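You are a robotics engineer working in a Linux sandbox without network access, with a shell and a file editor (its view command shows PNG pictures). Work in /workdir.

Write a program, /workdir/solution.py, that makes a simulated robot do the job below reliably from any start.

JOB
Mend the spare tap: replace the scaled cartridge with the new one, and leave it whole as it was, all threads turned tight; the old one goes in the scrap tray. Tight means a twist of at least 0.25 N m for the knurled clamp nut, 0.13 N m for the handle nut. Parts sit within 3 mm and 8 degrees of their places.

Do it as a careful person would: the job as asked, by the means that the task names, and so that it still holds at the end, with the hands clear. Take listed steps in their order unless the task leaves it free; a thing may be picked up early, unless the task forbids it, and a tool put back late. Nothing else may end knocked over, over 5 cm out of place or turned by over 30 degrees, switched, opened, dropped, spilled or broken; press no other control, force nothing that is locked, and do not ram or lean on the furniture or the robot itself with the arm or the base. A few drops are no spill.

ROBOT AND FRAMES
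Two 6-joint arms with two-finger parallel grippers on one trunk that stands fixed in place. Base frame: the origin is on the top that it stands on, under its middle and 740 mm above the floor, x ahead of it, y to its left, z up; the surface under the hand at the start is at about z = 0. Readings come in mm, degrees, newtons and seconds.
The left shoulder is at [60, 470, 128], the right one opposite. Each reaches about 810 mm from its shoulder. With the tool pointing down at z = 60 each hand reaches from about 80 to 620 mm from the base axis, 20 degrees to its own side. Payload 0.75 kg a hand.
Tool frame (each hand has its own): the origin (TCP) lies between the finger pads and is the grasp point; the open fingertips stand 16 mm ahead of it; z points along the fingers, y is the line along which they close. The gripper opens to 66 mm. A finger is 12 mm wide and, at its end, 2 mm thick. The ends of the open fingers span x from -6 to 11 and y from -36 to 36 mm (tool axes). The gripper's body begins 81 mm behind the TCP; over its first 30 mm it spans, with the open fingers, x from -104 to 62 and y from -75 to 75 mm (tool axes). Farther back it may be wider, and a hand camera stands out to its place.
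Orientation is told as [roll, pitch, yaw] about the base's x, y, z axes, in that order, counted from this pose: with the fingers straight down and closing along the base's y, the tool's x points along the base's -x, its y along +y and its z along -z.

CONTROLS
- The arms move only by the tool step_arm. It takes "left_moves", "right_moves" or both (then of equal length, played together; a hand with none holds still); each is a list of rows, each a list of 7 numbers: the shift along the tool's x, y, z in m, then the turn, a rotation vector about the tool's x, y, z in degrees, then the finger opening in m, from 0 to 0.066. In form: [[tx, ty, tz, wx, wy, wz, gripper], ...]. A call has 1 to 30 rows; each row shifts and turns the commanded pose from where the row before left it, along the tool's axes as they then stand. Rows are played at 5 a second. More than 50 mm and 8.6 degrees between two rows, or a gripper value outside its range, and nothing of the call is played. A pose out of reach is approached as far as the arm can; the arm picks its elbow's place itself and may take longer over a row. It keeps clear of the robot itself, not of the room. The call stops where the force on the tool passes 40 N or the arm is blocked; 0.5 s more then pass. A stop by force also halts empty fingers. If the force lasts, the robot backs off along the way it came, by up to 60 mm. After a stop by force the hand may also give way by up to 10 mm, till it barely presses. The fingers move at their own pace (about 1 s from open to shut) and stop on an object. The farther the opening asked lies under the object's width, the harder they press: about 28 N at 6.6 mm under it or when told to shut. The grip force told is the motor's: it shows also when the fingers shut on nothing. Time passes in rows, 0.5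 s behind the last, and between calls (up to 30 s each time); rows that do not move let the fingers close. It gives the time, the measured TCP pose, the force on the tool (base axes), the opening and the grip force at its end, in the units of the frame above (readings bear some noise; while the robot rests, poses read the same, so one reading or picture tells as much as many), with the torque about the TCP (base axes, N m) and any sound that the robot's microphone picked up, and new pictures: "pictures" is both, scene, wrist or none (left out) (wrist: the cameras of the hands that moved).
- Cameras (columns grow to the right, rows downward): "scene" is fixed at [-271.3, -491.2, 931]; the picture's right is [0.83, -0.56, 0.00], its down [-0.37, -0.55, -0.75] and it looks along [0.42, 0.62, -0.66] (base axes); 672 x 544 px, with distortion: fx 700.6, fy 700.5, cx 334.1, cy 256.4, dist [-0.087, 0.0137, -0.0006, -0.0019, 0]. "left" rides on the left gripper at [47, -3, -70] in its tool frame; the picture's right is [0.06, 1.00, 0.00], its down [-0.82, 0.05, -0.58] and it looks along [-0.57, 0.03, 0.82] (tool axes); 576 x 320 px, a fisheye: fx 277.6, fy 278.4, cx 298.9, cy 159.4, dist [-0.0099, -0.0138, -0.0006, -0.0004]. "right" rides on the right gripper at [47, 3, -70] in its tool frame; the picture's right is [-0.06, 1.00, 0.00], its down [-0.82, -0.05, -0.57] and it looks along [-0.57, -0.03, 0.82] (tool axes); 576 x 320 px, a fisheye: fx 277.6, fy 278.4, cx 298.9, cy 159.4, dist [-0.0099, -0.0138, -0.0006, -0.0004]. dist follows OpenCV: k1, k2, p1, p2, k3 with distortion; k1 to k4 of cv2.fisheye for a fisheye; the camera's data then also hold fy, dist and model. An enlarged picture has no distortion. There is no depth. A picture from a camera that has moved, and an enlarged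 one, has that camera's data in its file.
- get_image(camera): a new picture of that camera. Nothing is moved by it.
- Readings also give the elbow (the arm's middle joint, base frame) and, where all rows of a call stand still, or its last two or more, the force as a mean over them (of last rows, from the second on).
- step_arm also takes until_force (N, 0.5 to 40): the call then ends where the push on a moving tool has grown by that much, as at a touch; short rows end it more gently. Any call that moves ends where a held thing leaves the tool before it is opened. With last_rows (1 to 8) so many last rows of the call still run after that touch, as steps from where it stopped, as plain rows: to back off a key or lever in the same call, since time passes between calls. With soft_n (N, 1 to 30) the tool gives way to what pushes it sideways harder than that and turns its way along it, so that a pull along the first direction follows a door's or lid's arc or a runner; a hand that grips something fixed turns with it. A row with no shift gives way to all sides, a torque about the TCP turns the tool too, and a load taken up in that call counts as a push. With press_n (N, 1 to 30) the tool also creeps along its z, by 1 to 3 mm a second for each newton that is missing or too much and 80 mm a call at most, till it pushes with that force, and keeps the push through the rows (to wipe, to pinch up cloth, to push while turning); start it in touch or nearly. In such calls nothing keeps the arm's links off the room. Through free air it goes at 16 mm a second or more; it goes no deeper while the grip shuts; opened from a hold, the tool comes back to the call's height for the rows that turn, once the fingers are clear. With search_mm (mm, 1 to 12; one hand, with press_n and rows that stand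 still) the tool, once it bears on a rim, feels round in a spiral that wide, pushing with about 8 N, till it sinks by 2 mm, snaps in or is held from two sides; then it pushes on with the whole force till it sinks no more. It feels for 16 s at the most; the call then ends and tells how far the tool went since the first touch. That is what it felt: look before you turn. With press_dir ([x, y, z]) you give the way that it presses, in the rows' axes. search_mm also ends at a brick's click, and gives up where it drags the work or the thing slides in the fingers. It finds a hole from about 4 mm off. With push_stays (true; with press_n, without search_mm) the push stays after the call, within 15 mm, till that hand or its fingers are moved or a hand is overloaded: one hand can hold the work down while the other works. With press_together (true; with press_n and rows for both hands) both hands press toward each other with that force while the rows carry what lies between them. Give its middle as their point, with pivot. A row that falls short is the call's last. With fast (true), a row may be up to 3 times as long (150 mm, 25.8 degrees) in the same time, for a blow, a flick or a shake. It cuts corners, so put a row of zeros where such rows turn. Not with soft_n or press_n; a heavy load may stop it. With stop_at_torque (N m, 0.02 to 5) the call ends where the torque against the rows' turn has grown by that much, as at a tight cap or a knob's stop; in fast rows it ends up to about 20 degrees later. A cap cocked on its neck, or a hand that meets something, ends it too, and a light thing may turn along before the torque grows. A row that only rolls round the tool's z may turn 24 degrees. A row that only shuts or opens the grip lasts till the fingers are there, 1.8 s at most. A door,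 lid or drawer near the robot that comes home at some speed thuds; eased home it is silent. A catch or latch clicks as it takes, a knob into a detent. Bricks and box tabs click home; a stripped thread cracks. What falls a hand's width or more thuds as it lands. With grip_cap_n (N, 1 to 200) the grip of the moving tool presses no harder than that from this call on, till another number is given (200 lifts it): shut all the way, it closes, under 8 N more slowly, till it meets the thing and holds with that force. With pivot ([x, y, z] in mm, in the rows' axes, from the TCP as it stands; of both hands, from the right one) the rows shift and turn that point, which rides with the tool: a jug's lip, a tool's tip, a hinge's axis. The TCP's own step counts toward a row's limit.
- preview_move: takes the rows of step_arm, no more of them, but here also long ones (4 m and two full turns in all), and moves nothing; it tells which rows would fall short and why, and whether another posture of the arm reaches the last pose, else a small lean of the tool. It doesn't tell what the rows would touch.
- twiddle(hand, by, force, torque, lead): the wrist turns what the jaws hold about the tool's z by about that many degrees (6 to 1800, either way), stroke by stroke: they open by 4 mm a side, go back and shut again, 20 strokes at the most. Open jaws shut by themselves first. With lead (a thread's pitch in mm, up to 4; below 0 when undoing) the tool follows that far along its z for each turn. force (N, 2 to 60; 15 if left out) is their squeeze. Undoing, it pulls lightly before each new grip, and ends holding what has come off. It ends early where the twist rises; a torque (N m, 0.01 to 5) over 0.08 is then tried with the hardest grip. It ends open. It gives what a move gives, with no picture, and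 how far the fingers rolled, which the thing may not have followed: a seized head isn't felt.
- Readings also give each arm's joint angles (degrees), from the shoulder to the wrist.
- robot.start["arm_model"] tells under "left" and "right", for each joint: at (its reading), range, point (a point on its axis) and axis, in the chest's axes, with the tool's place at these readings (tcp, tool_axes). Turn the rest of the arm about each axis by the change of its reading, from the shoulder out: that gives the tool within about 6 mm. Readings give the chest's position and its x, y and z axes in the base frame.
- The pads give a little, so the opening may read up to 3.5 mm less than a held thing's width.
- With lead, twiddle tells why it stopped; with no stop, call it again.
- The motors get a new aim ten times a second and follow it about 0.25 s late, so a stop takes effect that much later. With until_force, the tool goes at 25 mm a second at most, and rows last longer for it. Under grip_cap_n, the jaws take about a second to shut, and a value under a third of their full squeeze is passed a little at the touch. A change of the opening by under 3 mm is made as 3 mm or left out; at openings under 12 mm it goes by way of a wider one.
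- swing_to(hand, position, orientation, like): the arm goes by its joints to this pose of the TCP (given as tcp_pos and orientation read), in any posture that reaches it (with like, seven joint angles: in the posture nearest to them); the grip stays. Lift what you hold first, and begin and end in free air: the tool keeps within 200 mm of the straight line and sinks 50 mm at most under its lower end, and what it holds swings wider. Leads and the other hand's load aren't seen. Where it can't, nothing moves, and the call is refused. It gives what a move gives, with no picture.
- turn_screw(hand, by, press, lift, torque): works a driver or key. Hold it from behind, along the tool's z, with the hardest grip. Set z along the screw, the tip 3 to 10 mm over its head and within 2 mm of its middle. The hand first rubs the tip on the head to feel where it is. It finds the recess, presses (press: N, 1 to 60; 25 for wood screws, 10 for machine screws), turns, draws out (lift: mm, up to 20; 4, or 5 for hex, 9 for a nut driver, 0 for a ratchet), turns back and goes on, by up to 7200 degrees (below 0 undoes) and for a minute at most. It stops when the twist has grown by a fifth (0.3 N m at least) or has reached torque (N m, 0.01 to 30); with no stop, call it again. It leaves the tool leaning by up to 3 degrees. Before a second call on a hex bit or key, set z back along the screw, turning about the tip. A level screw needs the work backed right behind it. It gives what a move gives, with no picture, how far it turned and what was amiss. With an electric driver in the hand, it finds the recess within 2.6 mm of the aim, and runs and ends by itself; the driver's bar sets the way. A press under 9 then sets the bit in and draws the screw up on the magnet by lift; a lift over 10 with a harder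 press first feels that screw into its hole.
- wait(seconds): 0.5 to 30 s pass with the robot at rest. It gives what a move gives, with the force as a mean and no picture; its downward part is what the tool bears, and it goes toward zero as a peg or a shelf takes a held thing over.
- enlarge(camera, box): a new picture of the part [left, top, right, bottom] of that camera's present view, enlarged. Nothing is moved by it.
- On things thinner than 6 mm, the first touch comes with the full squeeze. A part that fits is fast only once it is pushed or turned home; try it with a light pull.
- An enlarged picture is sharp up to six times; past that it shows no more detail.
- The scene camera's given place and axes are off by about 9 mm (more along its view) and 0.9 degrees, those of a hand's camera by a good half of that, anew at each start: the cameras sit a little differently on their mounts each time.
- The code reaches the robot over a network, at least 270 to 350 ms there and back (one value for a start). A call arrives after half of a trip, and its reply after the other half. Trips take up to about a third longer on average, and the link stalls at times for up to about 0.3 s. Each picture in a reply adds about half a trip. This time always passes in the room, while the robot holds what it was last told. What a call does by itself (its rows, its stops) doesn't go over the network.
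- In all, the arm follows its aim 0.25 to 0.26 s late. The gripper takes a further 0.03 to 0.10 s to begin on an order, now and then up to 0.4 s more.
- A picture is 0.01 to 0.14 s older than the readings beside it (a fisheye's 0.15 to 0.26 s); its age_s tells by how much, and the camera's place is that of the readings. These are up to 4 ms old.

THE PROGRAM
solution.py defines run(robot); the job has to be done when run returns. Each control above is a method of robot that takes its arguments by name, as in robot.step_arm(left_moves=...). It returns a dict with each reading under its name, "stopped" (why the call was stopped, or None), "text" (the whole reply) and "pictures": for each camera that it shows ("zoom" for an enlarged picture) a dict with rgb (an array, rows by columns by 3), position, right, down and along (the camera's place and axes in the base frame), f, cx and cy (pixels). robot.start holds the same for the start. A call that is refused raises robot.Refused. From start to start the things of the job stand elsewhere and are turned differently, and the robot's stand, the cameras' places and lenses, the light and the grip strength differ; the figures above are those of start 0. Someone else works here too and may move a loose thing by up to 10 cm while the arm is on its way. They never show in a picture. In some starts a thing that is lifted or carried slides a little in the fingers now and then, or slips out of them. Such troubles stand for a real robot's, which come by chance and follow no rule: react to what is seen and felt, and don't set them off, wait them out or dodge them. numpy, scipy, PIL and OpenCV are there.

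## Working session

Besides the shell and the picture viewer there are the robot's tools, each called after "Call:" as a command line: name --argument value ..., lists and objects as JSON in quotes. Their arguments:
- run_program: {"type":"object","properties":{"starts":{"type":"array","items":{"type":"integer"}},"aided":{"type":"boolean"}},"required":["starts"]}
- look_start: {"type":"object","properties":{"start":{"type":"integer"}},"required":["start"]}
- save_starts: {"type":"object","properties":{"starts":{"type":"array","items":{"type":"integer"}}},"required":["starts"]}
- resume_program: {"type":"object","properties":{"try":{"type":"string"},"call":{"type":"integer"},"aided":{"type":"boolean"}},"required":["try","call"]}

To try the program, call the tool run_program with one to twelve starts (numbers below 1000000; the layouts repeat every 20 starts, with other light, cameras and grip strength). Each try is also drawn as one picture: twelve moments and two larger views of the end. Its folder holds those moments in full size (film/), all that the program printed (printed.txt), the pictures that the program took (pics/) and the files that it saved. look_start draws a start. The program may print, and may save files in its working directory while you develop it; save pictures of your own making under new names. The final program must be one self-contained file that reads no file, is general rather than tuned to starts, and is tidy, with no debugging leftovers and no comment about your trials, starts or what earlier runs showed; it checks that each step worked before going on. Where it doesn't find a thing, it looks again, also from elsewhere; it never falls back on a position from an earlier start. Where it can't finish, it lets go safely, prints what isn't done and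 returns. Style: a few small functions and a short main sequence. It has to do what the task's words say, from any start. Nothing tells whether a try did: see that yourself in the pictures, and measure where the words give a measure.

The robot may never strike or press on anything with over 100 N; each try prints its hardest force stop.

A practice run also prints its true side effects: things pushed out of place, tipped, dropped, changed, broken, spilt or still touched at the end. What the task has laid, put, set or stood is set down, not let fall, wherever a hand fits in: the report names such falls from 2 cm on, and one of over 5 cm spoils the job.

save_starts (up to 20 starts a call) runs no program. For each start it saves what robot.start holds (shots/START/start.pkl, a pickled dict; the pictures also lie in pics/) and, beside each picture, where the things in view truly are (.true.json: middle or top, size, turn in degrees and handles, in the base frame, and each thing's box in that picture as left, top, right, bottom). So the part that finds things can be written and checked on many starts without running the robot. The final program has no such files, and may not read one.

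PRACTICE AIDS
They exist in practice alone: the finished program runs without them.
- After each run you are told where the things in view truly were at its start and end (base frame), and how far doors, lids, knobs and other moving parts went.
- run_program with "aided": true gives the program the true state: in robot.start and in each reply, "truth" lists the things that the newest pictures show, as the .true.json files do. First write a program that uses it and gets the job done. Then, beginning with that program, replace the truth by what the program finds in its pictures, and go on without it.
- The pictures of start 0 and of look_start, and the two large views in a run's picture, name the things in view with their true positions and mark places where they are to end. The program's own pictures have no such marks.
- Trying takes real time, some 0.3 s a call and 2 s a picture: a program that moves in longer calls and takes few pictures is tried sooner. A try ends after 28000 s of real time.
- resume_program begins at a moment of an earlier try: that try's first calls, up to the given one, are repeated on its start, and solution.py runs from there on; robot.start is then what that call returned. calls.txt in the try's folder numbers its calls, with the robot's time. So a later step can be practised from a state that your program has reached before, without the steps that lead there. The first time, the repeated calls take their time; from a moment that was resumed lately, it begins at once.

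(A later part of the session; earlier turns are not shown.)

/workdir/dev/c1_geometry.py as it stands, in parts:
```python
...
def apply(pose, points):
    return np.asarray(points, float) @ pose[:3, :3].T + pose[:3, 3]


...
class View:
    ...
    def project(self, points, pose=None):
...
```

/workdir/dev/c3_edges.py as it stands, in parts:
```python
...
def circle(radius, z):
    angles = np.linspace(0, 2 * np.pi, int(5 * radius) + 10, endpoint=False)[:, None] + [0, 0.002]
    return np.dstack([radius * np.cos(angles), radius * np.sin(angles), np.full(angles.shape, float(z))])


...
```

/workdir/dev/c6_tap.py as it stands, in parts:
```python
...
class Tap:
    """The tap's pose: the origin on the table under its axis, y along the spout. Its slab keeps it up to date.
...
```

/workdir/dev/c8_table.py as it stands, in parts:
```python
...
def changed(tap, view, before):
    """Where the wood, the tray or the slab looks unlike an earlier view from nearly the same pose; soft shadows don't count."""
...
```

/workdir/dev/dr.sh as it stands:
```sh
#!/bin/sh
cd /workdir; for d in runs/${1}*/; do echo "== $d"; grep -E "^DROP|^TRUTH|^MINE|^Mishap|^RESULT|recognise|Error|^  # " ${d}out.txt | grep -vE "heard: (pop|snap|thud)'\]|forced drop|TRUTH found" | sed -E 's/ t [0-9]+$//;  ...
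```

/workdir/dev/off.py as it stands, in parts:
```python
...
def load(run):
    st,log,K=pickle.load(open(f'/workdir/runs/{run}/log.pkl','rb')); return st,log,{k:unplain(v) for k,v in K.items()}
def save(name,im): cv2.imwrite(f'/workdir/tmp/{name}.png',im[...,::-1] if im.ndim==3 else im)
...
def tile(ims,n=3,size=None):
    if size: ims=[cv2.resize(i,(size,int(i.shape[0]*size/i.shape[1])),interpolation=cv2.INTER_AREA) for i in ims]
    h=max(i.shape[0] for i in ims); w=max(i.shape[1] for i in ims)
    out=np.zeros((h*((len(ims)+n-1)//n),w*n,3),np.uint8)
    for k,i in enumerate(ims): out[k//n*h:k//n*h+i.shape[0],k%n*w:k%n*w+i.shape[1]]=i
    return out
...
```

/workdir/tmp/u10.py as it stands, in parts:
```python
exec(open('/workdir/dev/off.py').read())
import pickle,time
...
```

Call:
run_program --starts '[40,41,42,43,44,45]' --aided true

```text
start 40: the program ran to its end; ended at 634 s after 314 calls; force stops 0; side effects: tp lever is still touched; picture: runs/037_start40/film.png
truly, at the start (base frame, mm): new cartridge middle [69.0, 69.0, 41.0], turned -1.0 degrees; tap handle middle [270.0, 237.0, 154.0], turned -180.0 degrees; dome cover middle [270.0, 202.0, 117.0], turned 180.0 degrees; handle nut middle [270.0, 203.0, 174.0], turned -180.0 degrees; scrap top [287.0, -13.0, 4.0], turned 125.0 degrees; water filter base middle [270.0, -518.0, 34.0], turned -90.0 degrees; spare tap body middle [270.0, 243.0, 58.0], turned 180.0 degrees; housing seal middle [405.0, -427.0, 19.0], turned -90.0 degrees; housing seal middle [405.0, -517.0, 19.0], turned -90.0 degrees; sediment cartridge middle [305.0, -282.0, 50.0], turned -90.0 degrees; seal rest middle [405.0, -517.0, 8.0], turned -90.0 degrees; carbon cartridge middle [205.0,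 -282.0, 50.0], turned -90.0 degrees; mineral cartridge middle [405.0, -282.0, 50.0], turned -90.0 degrees; housing seal middle [405.0, -607.0, 19.0], turned -90.0 degrees; leaflet middle [576.0, -517.0, 133.0], turned -90.0 degrees; flow knob middle [325.0, -203.0, 13.0], turned -90.0 degrees
truly, at the end (base frame, mm): new cartridge middle [69.0, 69.0, 41.0], turned -1.0 degrees; tap handle middle [117.0, 193.0, 226.0], turned 47.0 degrees; dome cover middle [270.0, 203.0, 117.0], turned -180.0 degrees; scaled cartridge middle [270.0, 205.0, 132.0], turned -180.0 degrees; scrap top [287.0, -13.0, 4.0], turned 125.0 degrees; spare tap body middle [270.0, 243.0, 58.0], turned -180.0 degrees; water filter base middle [270.0, -518.0, 34.0], turned -90.0 degrees; housing seal middle [405.0, -427.0, 19.0], turned -90.0 degrees; housing seal middle [405.0, -517.0, 19.0], turned -90.0 degrees; scrap tray middle [287.0, -13.0, 11.0], turned 125.0 degrees; sediment cartridge middle [305.0, -282.0, 50.0], turned -90.0 degrees; seal rest middle [405.0, -517.0, 8.0], turned -90.0 degrees; carbon cartridge middle [205.0, -282.0, 50.0], turned -90.0 degrees; mineral cartridge middle [405.0, -282.0, 50.0], turned -90.0 degrees; housing seal middle [405.0, -607.0, 19.0], turned -90.0 degrees; leaflet middle [576.0, -517.0, 133.0], turned -90.0 degrees

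start 41: the program ran to its end; ended at 938 s after 447 calls; force stops 0; side effects: tp lever was dropped, not set down; picture: runs/037_start41/film.png
truly, at the start (base frame, mm): new cartridge middle [110.0, 24.0, 41.0], turned -101.0 degrees; tap handle middle [270.0, 187.0, 154.0], turned -180.0 degrees; dome cover middle [270.0, 152.0, 117.0], turned 180.0 degrees; handle nut middle [270.0, 153.0, 174.0], turned -180.0 degrees; scrap top [343.0, -82.0, 4.0], turned -56.0 degrees; sediment cartridge middle [305.0, -332.0, 50.0], turned -90.0 degrees; water filter base middle [270.0, -568.0, 34.0], turned -90.0 degrees; carbon cartridge middle [205.0, -332.0, 50.0], turned -90.0 degrees; mineral cartridge middle [405.0, -332.0, 50.0], turned -90.0 degrees; housing seal middle [405.0, -477.0, 19.0], turned -90.0 degrees; housing seal middle [405.0, -567.0, 19.0], turned -90.0 degrees; seal rest middle [405.0, -567.0, 8.0], turned -90.0 degrees; spare tap body middle [270.0, 193.0, 58.0], turned 180.0 degrees; leaflet middle [576.0, -567.0, 133.0], turned -90.0 degrees; housing seal middle [405.0, -658.0, 19.0], turned -90.0 degrees; flow knob middle [325.0, -253.0, 13.0], turned -90.0 degrees
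truly, at the end (base frame, mm): new cartridge middle [110.0, 24.0, 41.0], turned -101.0 degrees; stop ring middle [270.0, 152.0, 132.0], turned 180.0 degrees; tap handle middle [64.0, 191.0, 9.0], turned 141.0 degrees; dome cover middle [270.0, 152.0, 117.0], turned 180.0 degrees; handle nut middle [283.0, 440.0, 9.0], turned -85.0 degrees; scaled cartridge middle [270.0, 155.0, 132.0], turned 180.0 degrees; scrap top [343.0, -82.0, 4.0], turned -56.0 degrees; spare tap body middle [270.0, 193.0, 58.0], turned 180.0 degrees; sediment cartridge middle [305.0, -332.0, 50.0], turned -90.0 degrees; water filter base middle [270.0, -568.0, 34.0], turned -90.0 degrees; carbon cartridge middle [205.0, -332.0, 50.0], turned -90.0 degrees; mineral cartridge middle [405.0, -332.0, 50.0], turned -90.0 degrees; housing seal middle [405.0, -477.0, 19.0], turned -90.0 degrees; housing seal middle [405.0, -567.0, 19.0], turned -90.0 degrees; seal rest middle [405.0, -567.0, 8.0], turned -90.0 degrees; small plastic tub middle [105.0, -187.0, 32.0], turned -85.0 degrees

start 42: the program ran to its end; ended at 557 s after 273 calls; force stops 0; side effects: tp lever is still touched; picture: runs/037_start42/film.png
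truly, at the start (base frame, mm): new cartridge middle [136.0, 37.0, 41.0], turned -163.0 degrees; tap handle middle [320.0, 237.0, 154.0], turned -180.0 degrees; dome cover middle [320.0, 202.0, 117.0], turned 180.0 degrees; handle nut middle [320.0, 203.0, 174.0], turned -180.0 degrees; scrap top [327.0, -46.0, 4.0], turned -112.0 degrees; water filter base middle [320.0, -518.0, 34.0], turned -90.0 degrees; spare tap body middle [320.0, 243.0, 58.0], turned 180.0 degrees; carbon cartridge middle [255.0, -282.0, 50.0], turned -90.0 degrees; sediment cartridge middle [355.0, -282.0, 50.0], turned -90.0 degrees; housing seal middle [455.0, -427.0, 19.0], turned -90.0 degrees; housing seal middle [455.0, -517.0, 19.0], turned -90.0 degrees; seal rest middle [455.0, -517.0, 8.0], turned -90.0 degrees; mineral cartridge middle [455.0, -282.0, 50.0], turned -90.0 degrees; housing seal middle [455.0, -607.0, 19.0], turned -90.0 degrees; leaflet middle [626.0, -517.0, 133.0], turned -90.0 degrees; leaflet middle [607.0, 255.0, 133.0], turned -89.0 degrees
truly, at the end (base frame, mm): new cartridge middle [136.0, 37.0, 41.0], turned -163.0 degrees; stop ring middle [320.0, 203.0, 132.0], turned -180.0 degrees; tap handle middle [203.0, 109.0, 247.0], turned -150.0 degrees; dome cover middle [320.0, 203.0, 117.0], turned 180.0 degrees; handle nut middle [333.0, 492.0, 9.0], turned -98.0 degrees; scaled cartridge middle [320.0, 205.0, 132.0], turned -180.0 degrees; scrap top [327.0, -46.0, 4.0], turned -112.0 degrees; spare tap body middle [320.0, 243.0, 58.0], turned 180.0 degrees; water filter base middle [320.0, -518.0, 34.0], turned -90.0 degrees; scrap tray middle [327.0, -46.0, 11.0], turned -112.0 degrees; carbon cartridge middle [255.0, -282.0, 50.0], turned -90.0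 degrees; sediment cartridge middle [355.0, -282.0, 50.0], turned -90.0 degrees; housing seal middle [455.0, -427.0, 19.0], turned -90.0 degrees; housing seal middle [455.0, -517.0, 19.0], turned -90.0 degrees; small plastic tub middle [155.0, -137.0, 32.0], turned -85.0 degrees; seal rest middle [455.0, -517.0, 8.0], turned -90.0 degrees

start 43: the program ran to its end; ended at 1188 s after 487 calls; force stops 1, the hardest at 51 N; side effects: tp lever is still touched; picture: runs/037_start43/film.png
truly, at the start (base frame, mm): new cartridge middle [224.0, -13.0, 41.0], turned -42.0 degrees; tap handle middle [270.0, 187.0, 154.0], turned -180.0 degrees; dome cover middle [270.0, 152.0, 117.0], turned 180.0 degrees; handle nut middle [270.0, 153.0, 174.0], turned -180.0 degrees; scrap top [361.0, -62.0, 4.0], turned -88.0 degrees; spare tap body middle [270.0, 193.0, 58.0], turned 180.0 degrees; sediment cartridge middle [305.0, -332.0, 50.0], turned -90.0 degrees; water filter base middle [270.0, -568.0, 34.0], turned -90.0 degrees; carbon cartridge middle [205.0, -332.0, 50.0], turned -90.0 degrees; housing seal middle [405.0, -477.0, 19.0], turned -90.0 degrees; mineral cartridge middle [405.0, -332.0, 50.0], turned -90.0 degrees; housing seal middle [405.0, -567.0, 19.0], turned -90.0 degrees; seal rest middle [405.0, -567.0, 8.0], turned -90.0 degrees; leaflet middle [549.0, 255.0, 133.0], turned -86.0 degrees; housing seal middle [405.0, -658.0, 19.0], turned -90.0 degrees; leaflet middle [576.0, -567.0, 133.0], turned -90.0 degrees
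truly, at the end (base frame, mm): new cartridge middle [224.0, -13.0, 41.0], turned -42.0 degrees; stop ring middle [270.0, 152.0, 132.0], turned -180.0 degrees; tap handle middle [191.0, 195.0, 14.0], turned -94.0 degrees; dome cover middle [270.0, 152.0, 117.0], turned 180.0 degrees; handle nut middle [285.0, 440.0, 9.0], turned -85.0 degrees; scaled cartridge middle [270.0, 155.0, 132.0], turned -180.0 degrees; scrap top [361.0, -62.0, 4.0], turned -88.0 degrees; spare tap body middle [270.0, 193.0, 58.0], turned 180.0 degrees; scrap tray middle [361.0, -62.0, 11.0], turned -88.0 degrees; sediment cartridge middle [305.0, -332.0, 50.0], turned -90.0 degrees; water filter base middle [270.0, -568.0, 34.0], turned -90.0 degrees; carbon cartridge middle [205.0, -332.0, 50.0], turned -90.0 degrees; housing seal middle [405.0, -477.0, 19.0], turned -90.0 degrees; mineral cartridge middle [405.0, -332.0, 50.0], turned -90.0 degrees; housing seal middle [405.0, -567.0, 19.0], turned -90.0 degrees; seal rest middle [405.0, -567.0, 8.0], turned -90.0 degrees

start 44: the program ran to its end; ended at 963 s after 421 calls; force stops 0; side effects: none; picture: runs/037_start44/film.png
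truly, at the start (base frame, mm): new cartridge middle [154.0, 23.0, 41.0], turned -43.0 degrees; tap handle middle [270.0, 187.0, 154.0], turned -180.0 degrees; dome cover middle [270.0, 152.0, 117.0], turned 180.0 degrees; handle nut middle [270.0, 153.0, 174.0], turned -180.0 degrees; scrap top [299.0, -78.0, 4.0], turned 133.0 degrees; sediment cartridge middle [305.0, -332.0, 50.0], turned -90.0 degrees; spare tap body middle [270.0, 193.0, 58.0], turned 180.0 degrees; water filter base middle [270.0, -568.0, 34.0], turned -90.0 degrees; carbon cartridge middle [205.0, -332.0, 50.0], turned -90.0 degrees; mineral cartridge middle [405.0, -332.0, 50.0], turned -90.0 degrees; housing seal middle [405.0, -477.0, 19.0], turned -90.0 degrees; leaflet middle [539.0, 229.0, 133.0], turned -92.0 degrees; housing seal middle [405.0, -567.0, 19.0], turned -90.0 degrees; seal rest middle [405.0, -567.0, 8.0], turned -90.0 degrees; leaflet middle [576.0, -567.0, 133.0], turned -90.0 degrees; housing seal middle [405.0, -658.0, 19.0], turned -90.0 degrees
truly, at the end (base frame, mm): new cartridge middle [154.0, 23.0, 41.0], turned -43.0 degrees; stop ring middle [270.0, 153.0, 132.0], turned -180.0 degrees; tap handle middle [93.0, 368.0, 9.0], turned 108.0 degrees; dome cover middle [270.0, 153.0, 117.0], turned 180.0 degrees; handle nut middle [283.0, 443.0, 9.0], turned -87.0 degrees; scaled cartridge middle [270.0, 155.0, 132.0], turned -180.0 degrees; scrap top [299.0, -78.0, 4.0], turned 133.0 degrees; sediment cartridge middle [305.0, -332.0, 50.0], turned -90.0 degrees; spare tap body middle [270.0, 193.0, 58.0], turned 180.0 degrees; water filter base middle [270.0, -568.0, 34.0], turned -90.0 degrees; carbon cartridge middle [205.0, -332.0, 50.0], turned -90.0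 degrees; mineral cartridge middle [405.0, -332.0, 50.0], turned -90.0 degrees; housing seal middle [405.0, -477.0, 19.0], turned -90.0 degrees; housing seal middle [405.0, -567.0, 19.0], turned -90.0 degrees; seal rest middle [405.0, -567.0, 8.0], turned -90.0 degrees; leaflet middle [576.0, -567.0, 133.0], turned -90.0 degrees

start 45: the program ran to its end; ended at 805 s after 344 calls; force stops 0; side effects: none; picture: runs/037_start45/film.png
truly, at the start (base frame, mm): new cartridge middle [170.0, 42.0, 41.0], turned 70.0 degrees; tap handle middle [270.0, 237.0, 154.0], turned -180.0 degrees; dome cover middle [270.0, 202.0, 117.0], turned 180.0 degrees; handle nut middle [270.0, 203.0, 174.0], turned -180.0 degrees; scrap top [314.0, -1.0, 4.0], turned -40.0 degrees; water filter base middle [270.0, -518.0, 34.0], turned -90.0 degrees; housing seal middle [405.0, -427.0, 19.0], turned -90.0 degrees; housing seal middle [405.0, -517.0, 19.0], turned -90.0 degrees; sediment cartridge middle [305.0, -282.0, 50.0], turned -90.0 degrees; seal rest middle [405.0, -517.0, 8.0], turned -90.0 degrees; spare tap body middle [270.0, 243.0, 58.0], turned 180.0 degrees; carbon cartridge middle [205.0, -282.0, 50.0], turned -90.0 degrees; mineral cartridge middle [405.0, -282.0, 50.0], turned -90.0 degrees; housing seal middle [405.0, -607.0, 19.0], turned -90.0 degrees; leaflet middle [531.0, 283.0, 133.0], turned -89.0 degrees; leaflet middle [576.0, -517.0, 133.0], turned -90.0 degrees
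truly, at the end (base frame, mm): new cartridge middle [170.0, 42.0, 41.0], turned 70.0 degrees; stop ring middle [270.0, 203.0, 132.0], turned -180.0 degrees; tap handle middle [26.0, 283.0, 14.0], turned -7.0 degrees; dome cover middle [270.0, 203.0, 117.0], turned -180.0 degrees; scaled cartridge middle [270.0, 205.0, 132.0], turned -180.0 degrees; scrap top [314.0, -1.0, 4.0], turned -40.0 degrees; water filter base middle [270.0, -518.0, 34.0], turned -90.0 degrees; spare tap body middle [270.0, 243.0, 58.0], turned -180.0 degrees; housing seal middle [405.0, -427.0, 19.0], turned -90.0 degrees; housing seal middle [405.0, -517.0, 19.0], turned -90.0 degrees; sediment cartridge middle [305.0, -282.0, 50.0], turned -90.0 degrees; seal rest middle [405.0, -517.0, 8.0], turned -90.0 degrees; carbon cartridge middle [205.0, -282.0, 50.0], turned -90.0 degrees; mineral cartridge middle [405.0, -282.0, 50.0], turned -90.0 degrees; housing seal middle [405.0, -607.0, 19.0], turned -90.0 degrees; leaflet middle [576.0, -517.0, 133.0], turned -90.0 degrees
```

```bash
cd /workdir; sh dev/dr.sh 037 130
```

```text
== runs/037_start40/
MINE aim handle nut [ 12  290  9.] tilt 0 yaw -90
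TRUTH set handle nut [ 17  289  9.] tilt 0 yaw -90.0
RESULT 0 True n 132
DROP at -194 23 n 133
TRUTH fell handle [-93  34  10.] tilt 177 yaw -8.0
 recognise handle [108.56 226.33 0  0  0  0  ] (., .) (., .) -> (None, 0) n 144
~0.64@153 
MINE found handle [-93.75 30.63 9.96] tilt 174 yaw -8
MINE aim handle [-150  -20  10.42] tilt 178 yaw -90
TRUTH set handle [-147  -12  10.] tilt 177 yaw -80.0
MINE aim handle [-150  -20  10.42] tilt 178 yaw 15
TRUTH set handle [-150  -15  10.] tilt 177 yaw 15.0
MINE aim handle [-150  -20  36.67] tilt 97 yaw 135
TRUTH set handle [-143  -51  10.] tilt 177 yaw 119.0
~0.62@266 
MINE found handle [-139.58 -51.63 11.35] tilt 171 yaw 120
MINE aim handle [-150  -20  10.42] tilt 178 yaw 45
Mishap: the handle could not be set down.
Mishap: there is no free spot for the handle.
RESULT 1 False
== runs/037_start41/
Mishap: the tap was not recognised.
MINE aim handle nut [ 12  290  9.] tilt 0 yaw -90
TRUTH set handle nut [ 13  287  9.] tilt 0 yaw -85.0
RESULT 0 True n 169
DROP at -75 7 n 170
TRUTH fell handle [-109  59  9.] tilt 8 yaw 175.0
~0.28@185 ~0.51@191 ~0.63@199 
MINE found handle [-109.95 58.3 9.3 ] tilt 7 yaw -6
 # 211 step_arm ['stopped in row 5 (left hand): the held thing left the tool']
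Mishap: the arm was stopped (stopped in row 5 (left hand): the held thing left the tool).
~0.66@221 
MINE found handle [-99.08 54.35 7.71] tilt 7 yaw 4
MINE aim handle [-210  35  8.74] tilt 8 yaw -40
 # 239 step_arm ['stopped in row 8 (left hand): the held thing left the tool']
Mishap: the arm was stopped (stopped in row 8 (left hand): the held thing left the tool).
~0.23@249 ~0.61@257 
MINE found handle [-81.19 -10.54 30  ] tilt 24 yaw -106
RESULT 1 True n 274
DROP at -200 28 n 276
TRUTH fell handle [-216  123  9.] tilt 8 yaw -25.0
 recognise handle [ 86.09 200.99 0  0  0  0  ] (., .) (., .) -> (None, 0) n 287
~0.68@301 
MINE found handle [-216.73 123.75 8.85] tilt 8 yaw 155
MINE aim handle [-210  35  8.74] tilt 8 yaw -40
TRUTH set handle [-210  36  9.] tilt 8 yaw 140.0
RESULT 2 True n 350
DROP at -160 38 n 352
TRUTH fell handle [-161  116  9.] tilt 8 yaw -37.0
~0.41@362 ~0.56@372 
MINE found handle [-161.6 116.85 9.95] tilt 4 yaw 144
MINE aim handle [-210  35  8.74] tilt 8 yaw -40
TRUTH set handle [-209  36  9.] tilt 8 yaw 140.0
RESULT 3 True n 429
MINE aim handle [-210  35  8.74] tilt 8 yaw -40
TRUTH set handle [-206  38  9.] tilt 8 yaw 141.0
== runs/037_start42/
MINE aim handle nut [ 12  290  9.] tilt 0 yaw -90
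TRUTH set handle nut [ 13  289  9.] tilt 0 yaw -98.0
RESULT 0 True n 127
DROP at -98 10 n 128
TRUTH fell handle [-134  85  10.] tilt 177 yaw 124.0
~0.29@143 
 recognise handle [236.26 245.28 0  0  0  0  ] (., .) (., .) -> (None, 0) n 150
~0.68@160 
MINE found handle [-132.32 85.26 11.29] tilt 175 yaw 124
MINE aim handle [-150  -20  10.42] tilt 178 yaw 30
TRUTH set handle [-151  -20  10.] tilt 177 yaw 30.0
MINE aim handle [-150  -20  10.42] tilt 178 yaw 30
TRUTH set handle [-153  -18  10.] tilt 177 yaw 31.0
MINE aim handle [-150  -20  36.67] tilt 97 yaw 135
Mishap: a pose is out of reach.
Mishap: there is no free spot for the handle.
RESULT 1 False
== runs/037_start43/
MINE aim handle nut [ 12  290  9.] tilt 0 yaw -90
TRUTH set handle nut [ 15  287  9.] tilt 0 yaw -85.0
RESULT 0 True n 126
DROP at -184 31 n 127
TRUTH fell handle [-84  44  14.] tilt 90 yaw -103.0
 recognise handle [ 96.96 211.14 0  0  0  0  ] (., .) (., .) -> (None, 0) n 138
~0.40@146 ~0.70@155 
MINE found handle [-82.89 41.57 16.02] tilt 91 yaw -14
Mishap: the handle lies where the hand cannot take it.
~0.31@172 ~0.39@179 ~0.45@191 
 recognise handle [275.23 218.22 0  0  0  0  ] (., .) (., .) -> (None, 0) n 199
~0.45@207 
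MINE found handle [-86.11 27.7 47.63] tilt 87 yaw -18
Mishap: the handle lies where the hand cannot take it.
~0.28@234 ~0.48@241 ~0.54@249 ~0.49@260 
 recognise handle [331.12 0.31 0  0  0  0  ] (., .) (., .) -> (None, 0) n 280
MINE found handle [-85.5 34.36 -0.11] tilt 91 yaw -12
Mishap: the handle lies where the hand cannot take it.
~0.29@296 ~0.48@303 ~0.44@315 
 recognise handle [171.88 171.38 0  0  0  0  ] (., .) (., .) -> (None, 0) n 323
~0.41@331 
 recognise handle [275.86 222.24 0  0  0  0  ] (., .) (., .) -> (None, 0) n 337
 recognise handle [331.12 0.8 0  0  0  0  ] (., .) (., .) -> (None, 0) n 353
MINE found handle [-87.8 27.16 50.1 ] tilt 91 yaw -11
Mishap: the handle lies where the hand cannot take it.
~0.28@369 ~0.46@376 ~0.50@384 ~0.51@395 
 recognise handle [335.18 -0.74 0  0  0  0  ] (., .) (., .) -> (None, 0) n 415
MINE found handle [-87.71 30.38 -4.62] tilt 89 yaw -11
Mishap: the handle is not where it was.
~0.28@435 ~0.51@442 ~0.42@450 ~0.50@461 
MINE found handle [-93.68 -4.47 47.43] tilt 90 yaw 166
 # 487 step_arm ['stopped in row 2 (left hand): the force on the tool passed its limit at 51 N (the readings are from after the st
Mishap: the arm was stopped (stopped in row 2 (left hand): the force on the tool passed its limit at 51 N (the readings are from a
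RESULT 1 False
== runs/037_start44/
MINE aim handle nut [ 12  290  9.] tilt 0 yaw -90
TRUTH set handle nut [ 13  290  9.] tilt 0 yaw -87.0
RESULT 0 True n 143
DROP at -81 36 n 144
TRUTH fell handle [-177  215  9.] tilt 8 yaw 108.0
~0.28@159 
 recognise handle [199.3 215.35 0  0  0  0  ] (., .) (., .) -> (None, 0) n 165
Mishap the handle was not found
Mishap: the handle is not where it was.
~0.29@203 
 recognise handle [199.3 215.35 0  0  0  0  ] (., .) (., .) -> (None, 0) n 209
Mishap: the handle was not found.
~0.29@245 
 recognise handle [199.3 215.35 0  0  0  0  ] (., .) (., .) -> (None, 0) n 251
 recognise handle [285.54 216.38 0  0  0  0  ] (., .) (., .) -> (None, 0) n 265
Mishap: the handle was not found.
~0.29@293 
 recognise handle [199.3 215.35 0  0  0  0  ] (., .) (., .) -> (None, 0) n 299
 recognise handle [285.61 216.98 0  0  0  0  ] (., .) (., .) -> (None, 0) n 313
Mishap: the handle was not found.
~0.28@341 
 recognise handle [199.3 215.35 0  0  0  0  ] (., .) (., .) -> (None, 0) n 347
 recognise handle [285.2 219.38 0  0  0  0  ] (., .) (., .) -> (None, 0) n 361
Mishap: the handle was not found.
~0.29@389 
 recognise handle [199.3 215.35 0  0  0  0  ] (., .) (., .) -> (None, 0) n 395
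 recognise handle [285.37 216.76 0  0  0  0  ] (., .) (., .) -> (None, 0) n 409
Mishap: the handle was not found.
RESULT 1 False
== runs/037_start45/
MINE aim handle nut [ 12  290  9.] tilt 0 yaw -90
TRUTH set handle nut [ 14  289  9.] tilt 0 yaw -88.0
RESULT 0 True n 131
DROP at -34 16 n 132
TRUTH fell handle [-244  80  14.] tilt 90 yaw -7.0
~0.30@147 
 recognise handle [238.13 253.09 0  0  0  0  ] (., .) (., .) -> (None, 0) n 155
~0.61@165 
MINE found handle [-243.89 95.77 -20.99] tilt 106 yaw 84
Mishap: the handle lies where the hand cannot take it.
~0.60@182 
MINE found handle [-242.94 82.69 12.76] tilt 98 yaw 90
Mishap: the handle is not where it was.
Mishap: the handle was not found.
 recognise handle [258.35 -4.89 0  0  0  0  ] (., .) (., .) -> (None, 0) n 225
 recognise handle [ 16.56 106.86 0  0  0  0  ] (., .) (., .) -> (None, 0) n 235
 recognise handle [-12.24 91.68 0  0  0  0  ] (., .) (., .) -> (None, 0) n 248
 recognise handle [355.12 40.33 0  0  0  0  ] (., .) (., .) -> (None, 0) n 254
Mishap: the handle was not found.
 recognise handle [369.73 -12.23 0  0  0  0  ] (.) (.) -> (None, 0) n 278
 recognise handle [10.31 82.54 0  0  0  0  ] (.) (.) -> (None, 0) n 288
 recognise handle [358.03 41.63 0  0  0  0  ] (., .) (., .) -> (None, 0) n 294
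 recognise handle [103.34 69.95 0  0  0  0  ] (., .) (., .) -> (None, 0) n 306
Mishap: the handle was not found.
 recognise handle [125.18 77.68 0  0  0  0  ] (., .) (., .) -> (None, 0) n 338
Mishap: the handle was not found.
RESULT 1 False
```

```bash
cd /workdir && ls runs/037_start41 | grep -v "^fit" | head -30; grep -l "left the tool" runs/*/out.txt
```

```text
calls.txt
film
film.png
log.pkl
out.txt
pics
printed.txt
solution.py
state_cal.pkl
state_drop0.pkl
state_drop1.pkl
state_drop2.pkl
state_fetch handle.pkl
state_remove handle nut.pkl
state_trouble1.pkl
state_trouble2.pkl
runs/032_start14/out.txt
runs/032_start6/out.txt
runs/034_start3/out.txt
runs/034_start8/out.txt
runs/035_start33/out.txt
runs/035_start34/out.txt
runs/035_start38/out.txt
runs/036_start33/out.txt
runs/036_start34/out.txt
runs/037_start41/out.txt
```

View /workdir/runs/037_start41/film.png

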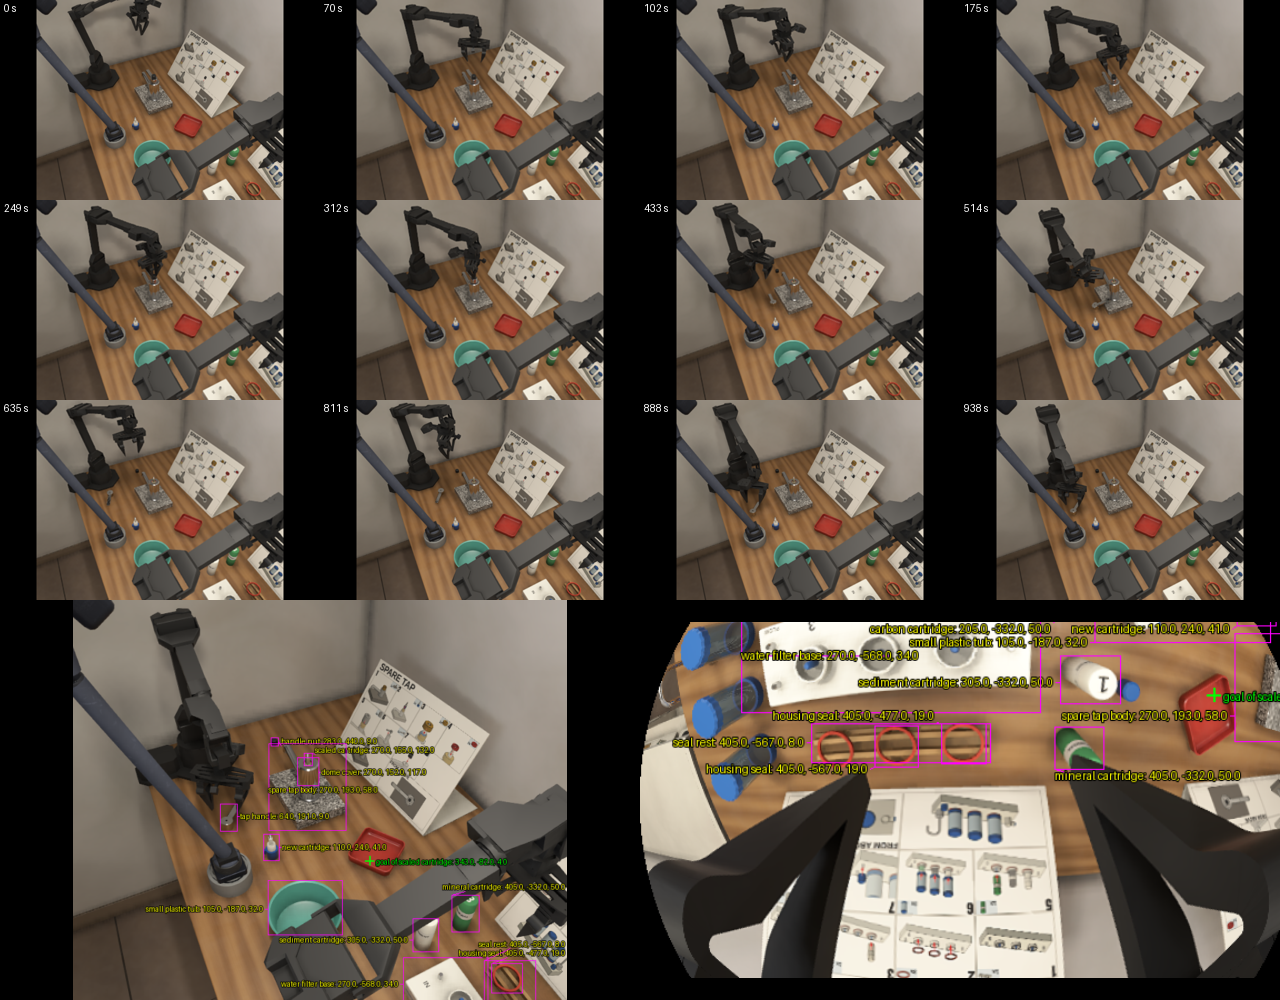

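```bash
cd /workdir && awk '/DROP at -75/,/RESULT 1/' runs/037_start41/out.txt | grep -v "^ *truth\|STATE" | cut -c1-200 | head -70
```

```text
DROP at -75 7 n 170
  # 171 step_arm ['heard: thud']
TRUTH fell handle [-109.   59.    9.] tilt 8 yaw 175.0
  sight -> [262.06 138.42  -1.91   0.06  -0.05  -2.7 ] n 177 t 380
   fit 8 handle off [ 0.06  0.23  0.39  0.02  0.12 -0.65] share 0.27
 seen_on_tap handle -> None n 178 t 380
 recognise handle [262.65 153.27 128.11   0.     0.     0.  ] (., .) (., .) -> ([257.7  123.65 183.36 -52.78   4.65 -11.25], 0.28) n 185 t 396
 recognise handle [195.61 181.42   0.     0.     0.     0.  ] (., .) (., .) -> ([152.68 167.4    0.13  -5.81  -2.88  -6.85], 0.51) n 191 t 417
 recognise handle [151.72 200.62   0.     0.     0.     0.  ] (., .) (., .) -> ([150.08 168.55   0.53  -7.22   0.48  -8.35], 0.63) n 199 t 436
search handle -> [150.08 168.55   0.53  -7.22   0.48  -8.35] n 199 t 436
MINE  found handle [-109.95   58.3     9.3 ] tilt 7 yaw -6
TRUTH found handle [-109.   59.    9.] tilt 8 yaw 175.0
 way_up -> ([150.08 168.55   0.53  -7.22   0.48  -8.35], [   0.      0.     23.    127.28 -127.28   -0.  ], None) n 200 t 436
  fit 9 handle off [ 0.79 -0.18 -0.77 -0.21 -0.17  0.97] share 0.77
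  fit 10 handle off [ 1.13 -0.37 -1.02  0.37 -0.17  0.33] share 0.51
 close_on -> None n 210 t 459
  # 211 step_arm ['stopped in row 5 (left hand): the held thing left the tool; the commanded pose is now the measured one']
 pick_up RAISES Trouble('the arm was stopped (stopped in row 5 (left hand): the held thing left the tool; the commanded pose is now the measured one)') n 211
Mishap: the arm was stopped (stopped in row 5 (left hand): the held thing left the tool; the commanded pose is now the measured one).
TROUBLE n 211 p [-112.71   27.49   53.66] tilt [0.12 7.54] yaw 85.3 F [-0.4 -0.4 -0.2] M [-0.1  -0.05  0.  ] w 0.0 dz 0.00
empty_hand handle -> False n 215 t 471
 recognise handle [154.66 201.54   0.     0.     0.     0.  ] (., .) (., .) -> ([166.6  163.75  -1.03  -7.25  -0.81   1.44], 0.66) n 221 t 478
search handle -> [166.6  163.75  -1.03  -7.25  -0.81   1.44] n 221 t 478
MINE  found handle [-99.08  54.35   7.71] tilt 7 yaw 4
TRUTH found handle [-98.  55.   9.] tilt 8 yaw -176.0
 way_up -> ([166.6  163.75  -1.03  -7.25  -0.81   1.44], [ -4.28  -4.28  21.64 -56.13 135.51  17.7 ], [ 31.07 158.48   0.26  -7.55   2.95 -42.63]) n 222 t 478
  fit 11 handle off [-0.69  0.65  0.69  0.07  0.98  2.35] share 0.64
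  fit 12 handle off [0.04 0.45 0.04 0.28 0.62 0.85] share 0.65
 close_on -> None n 237 t 510
MINE  aim handle [-210.     35.      8.74] tilt 8 yaw -40
  # 239 step_arm ['stopped in row 8 (left hand): the held thing left the tool; the commanded pose is now the measured one']
  set_down RAISES Trouble('the arm was stopped (stopped in row 8 (left hand): the held thing left the tool; the commanded pose is now the measured one)') n 239
 pick_up RAISES Trouble('the arm was stopped (stopped in row 8 (left hand): the held thing left the tool; the commanded pose is now the measured one)') n 239
Mishap: the arm was stopped (stopped in row 8 (left hand): the held thing left the tool; the commanded pose is now the measured one).
TROUBLE n 239 p [-100.48   20.77  166.09] tilt [ -4.7  -29.97] yaw 52.3 F [-0.6  2.   0.1] M [-0.15  0.06 -0.04] w 0.0 dz 0.00
empty_hand handle -> False n 243 t 521
 recognise handle [164.1  199.18   0.     0.     0.     0.  ] (., .) (., .) -> ([138.52 148.12  -0.68  76.4   59.91  48.88], 0.23) n 249 t 528
 recognise handle [168.24 141.28   0.     0.     0.     0.  ] (., .) (., .) -> ([ 156.75  141.13    5.06   21.47  -18.09 -106.  ], 0.61) n 257 t 551
search handle -> [ 156.75  141.13    5.06   21.47  -18.09 -106.  ] n 257 t 551
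MINE  found handle [-81.19 -10.54  30.  ] tilt 24 yaw -106
TRUTH found handle [-80. -11.  31.] tilt 25 yaw 76.0
 way_up -> ([ 156.75  141.13    5.06   21.47  -18.09 -106.  ], [   0.      0.     23.    127.28 -127.28   -0.  ], None) n 258 t 551
  fit 13 handle off [ 0.81  0.46 -0.28  1.17 -0.48 -0.32] share 0.84
  fit 14 handle off [ 1.24  1.05 -0.86  0.49 -0.66  0.56] share 0.54
 close_on -> None n 273 t 584
pick_up -> None n 274 t 586
RESULT 1 True n 274
```

```bash
cd /workdir && cat dev/off.py; sed -n 200,245p runs/037_start41/calls.txt | cut -c1-140
```

```text
import sys,pickle,glob,os
ns={}
src=''.join(open(f).read() for f in sorted(glob.glob('/workdir/dev/c[0-9]*_*.py')))
exec(compile(src,'core','exec'),globals())
np.set_printoptions(precision=2, suppress=True, linewidth=160)
def unplain(v):
    if isinstance(v,tuple) and len(v)==4 and isinstance(v[0],str) and v[0]=='View': return View(v[1],v[2],v[3])
    if isinstance(v,list): return [unplain(x) for x in v]
    return v
def load(run):
    st,log,K=pickle.load(open(f'/workdir/runs/{run}/log.pkl','rb')); return st,log,{k:unplain(v) for k,v in K.items()}
def save(name,im): cv2.imwrite(f'/workdir/tmp/{name}.png',im[...,::-1] if im.ndim==3 else im)
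class Fake:
    def __init__(s,st): s.start=st
def tile(ims,n=3,size=None):
    if size: ims=[cv2.resize(i,(size,int(i.shape[0]*size/i.shape[1])),interpolation=cv2.INTER_AREA) for i in ims]
    h=max(i.shape[0] for i in ims); w=max(i.shape[1] for i in ims)
    out=np.zeros((h*((len(ims)+n-1)//n),w*n,3),np.uint8)
    for k,i in enumerate(ims): out[k//n*h:k//n*h+i.shape[0],k%n*w:k%n*w+i.shape[1]]=i
    return out
def field(v):
    if not hasattr(v,'fld'):
        s=tones(v); gx,gy=cv2.Sobel(s,-1,1,0)/8,cv2.Sobel(s,-1,0,1)/8
        xx,yy,xy=(gx*gx).sum(2),(gy*gy).sum(2),(gx*gy).sum(2)
        v.fld=np.dstack([xx-yy,2*xy])/(xx+yy+0.02**2)[...,None]
    return v.fld
def circ(r,z,n=90):
    t=np.linspace(0,2*np.pi,n,endpoint=False)[:,None]+[0,0.002]
    return np.dstack([r*np.cos(t),r*np.sin(t),np.full(t.shape,float(z))])
def cscore(V,T,r,z):
    s=0
    for v in V:
        p,n,ins=across(v,apply(T,circ(r,z))); d=np.c_[n[:,0]**2-n[:,1]**2,2*n[:,0]*n[:,1]]
        s+=np.mean((sample(field(v),p[None])[0]*d).sum(1)*ins)
    return s/len(V)
def peaks(V,T,rs,zs,n=12):
    S=np.array([[cscore(V,T,r,z) for r in rs] for z in zs]).astype(np.float32)
    m=(S==cv2.dilate(S,np.ones((7,5))))
    out=sorted([(round(float(S[i,j]),2),round(float(rs[j]),2),round(float(zs[i]),2)) for i,j in zip(*np.nonzero(m))],reverse=True)[:n]
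    return out,S
def draw(v,pieces,col=(0,255,0),im=None):
    im=v.rgb.copy() if im is None else im
    for p in v.project(pieces[:,0]):
        if abs(p).max()<5000: im[max(0,int(round(p[1]))):int(round(p[1]))+1,max(0,int(round(p[0]))):int(round(p[0]))+1]=col; cv2.circle(im,tuple(int(round(c)) for c in p),1,col,-1)
    return im
def overlay(v,shape,pose,col=(0,255,0)):
    im=v.rgb.copy()
    for p in v.project(apply(pose,shape.whole(apply(inv(pose),v.pose[:3,3])))[:,0]):
        if abs(p).max()<5000: cv2.circle(im,tuple(int(round(c)) for c in p),1,col,-1)
    return im
def fits(run):
    out=[]
    for name,vs,guess,about,spans,spread,pose,share in pickle.load(open(glob.glob(f'/workdir/runs/{run}*/fits.pkl')[0],'rb')):
        out.append(dict(name=name,views=[View({**v[1],'rgb':cv2.imdecode(v[1]['rgb'],1)},v[2],v[3]) for v in vs],guess=guess,about=about,spans=spans,spread=spread,pose=pose,share=share))
    return out
200 443.5 s get_image
201 445.7 s step_arm
202 448.1 s step_arm
203 448.4 s enlarge
204 450.4 s step_arm
205 451.6 s step_arm
206 453.6 s step_arm
207 454.8 s step_arm
208 456.1 s step_arm
209 457.2 s step_arm
210 458.9 s step_arm
211 461.4 s step_arm
212 461.8 s get_image
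213 463.8 s step_arm
214 469.2 s step_arm
215 470.7 s step_arm
216 474.0 s step_arm
217 474.3 s get_image
218 474.7 s enlarge
219 478.1 s step_arm
220 478.4 s get_image
221 478.9 s enlarge
222 486.1 s get_image
223 490.5 s step_arm
224 492.9 s step_arm
225 493.2 s enlarge
226 495.1 s step_arm
227 496.3 s step_arm
228 498.2 s step_arm
229 499.4 s step_arm
230 500.6 s step_arm
231 501.8 s step_arm
232 503.0 s step_arm
233 504.2 s step_arm
234 505.4 s step_arm
235 506.7 s step_arm
236 507.9 s step_arm
237 509.5 s step_arm
238 511.3 s step_arm
239 514.3 s step_arm
240 514.6 s get_image
241 516.6 s step_arm
242 519.3 s step_arm
243 520.7 s step_arm
244 524.0 s step_arm
245 524.3 s get_image
```

```bash
cd /workdir && tail -22 runs/037_start41/out.txt | cut -c1-200; grep -n "heard" runs/037_start41/out.txt | cut -c1-100; cat runs/037_start41/printed.txt | head
```

```text
 close_on -> None n 391 t 845
MINE  aim handle [-210.     35.      8.74] tilt 8 yaw -40
    fit 22 handle off [ 0.48  0.03  0.72 -0.04 -1.43  0.14] share 0.55
  inspect handle -> False n 397 t 862
  sink -> -1.44 n 411 t 881
 set_down -> None n 415 t 887
TRUTH set handle [-209.   36.    9.] tilt 8 yaw 140.0
 way_up -> ([ 31.75 156.47  -1.28  -8.32   2.6  -42.14], [   0.      0.     23.    127.28 -127.28   -0.  ], None) n 416 t 887
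  fit 23 handle off [-0.17  1.16  1.5   1.05 -0.4   0.16] share 0.80
  fit 24 handle off [-0.3   1.13  0.06  1.03 -0.55  0.27] share 0.51
 close_on -> None n 428 t 913
pick_up -> None n 429 t 915
STATE fetch handle call 429
RESULT 3 True n 429
MINE  aim handle [-210.     35.      8.74] tilt 8 yaw -40
   fit 25 handle off [-0.08  0.6  -0.39  0.16  0.24  0.6 ] share 0.78
 inspect handle -> True n 431 t 916
 sink -> -3.26 n 442 t 931
set_down -> None n 446 t 937
TRUTH set handle [-206.   38.    9.] tilt 8 yaw 141.0
DONE
cpu 146.686267523
56:  # 171 step_arm ['heard: thud']
128:  # 277 step_arm ['heard: thud']
154:  # 353 step_arm ['heard: thud']
```

```bash
cd /workdir; cat > tmp/v1.py <<'E'
exec(open('/workdir/dev/off.py').read())
st,log,K=load('037_start44')
T=K['T0']; tap=Tap.__new__(Tap); tap.drift=np.eye(4); tap.on_slab=T
p=apply(T,[-177,215,9]); ims=[]
for v,b in K['changed'][:10]:
    m=changed(tap,v,b); im=v.rgb.copy(); im[m>0]=(0,255,0)
    c=v.project(p); cv2.circle(im,tuple(int(x) for x in c),25,(255,0,255),1); ims.append(im)
save('a',tile(ims,3,480))
E
rm -f tmp/a.png; python3 tmp/v1.py
```

```text
(no output)
```

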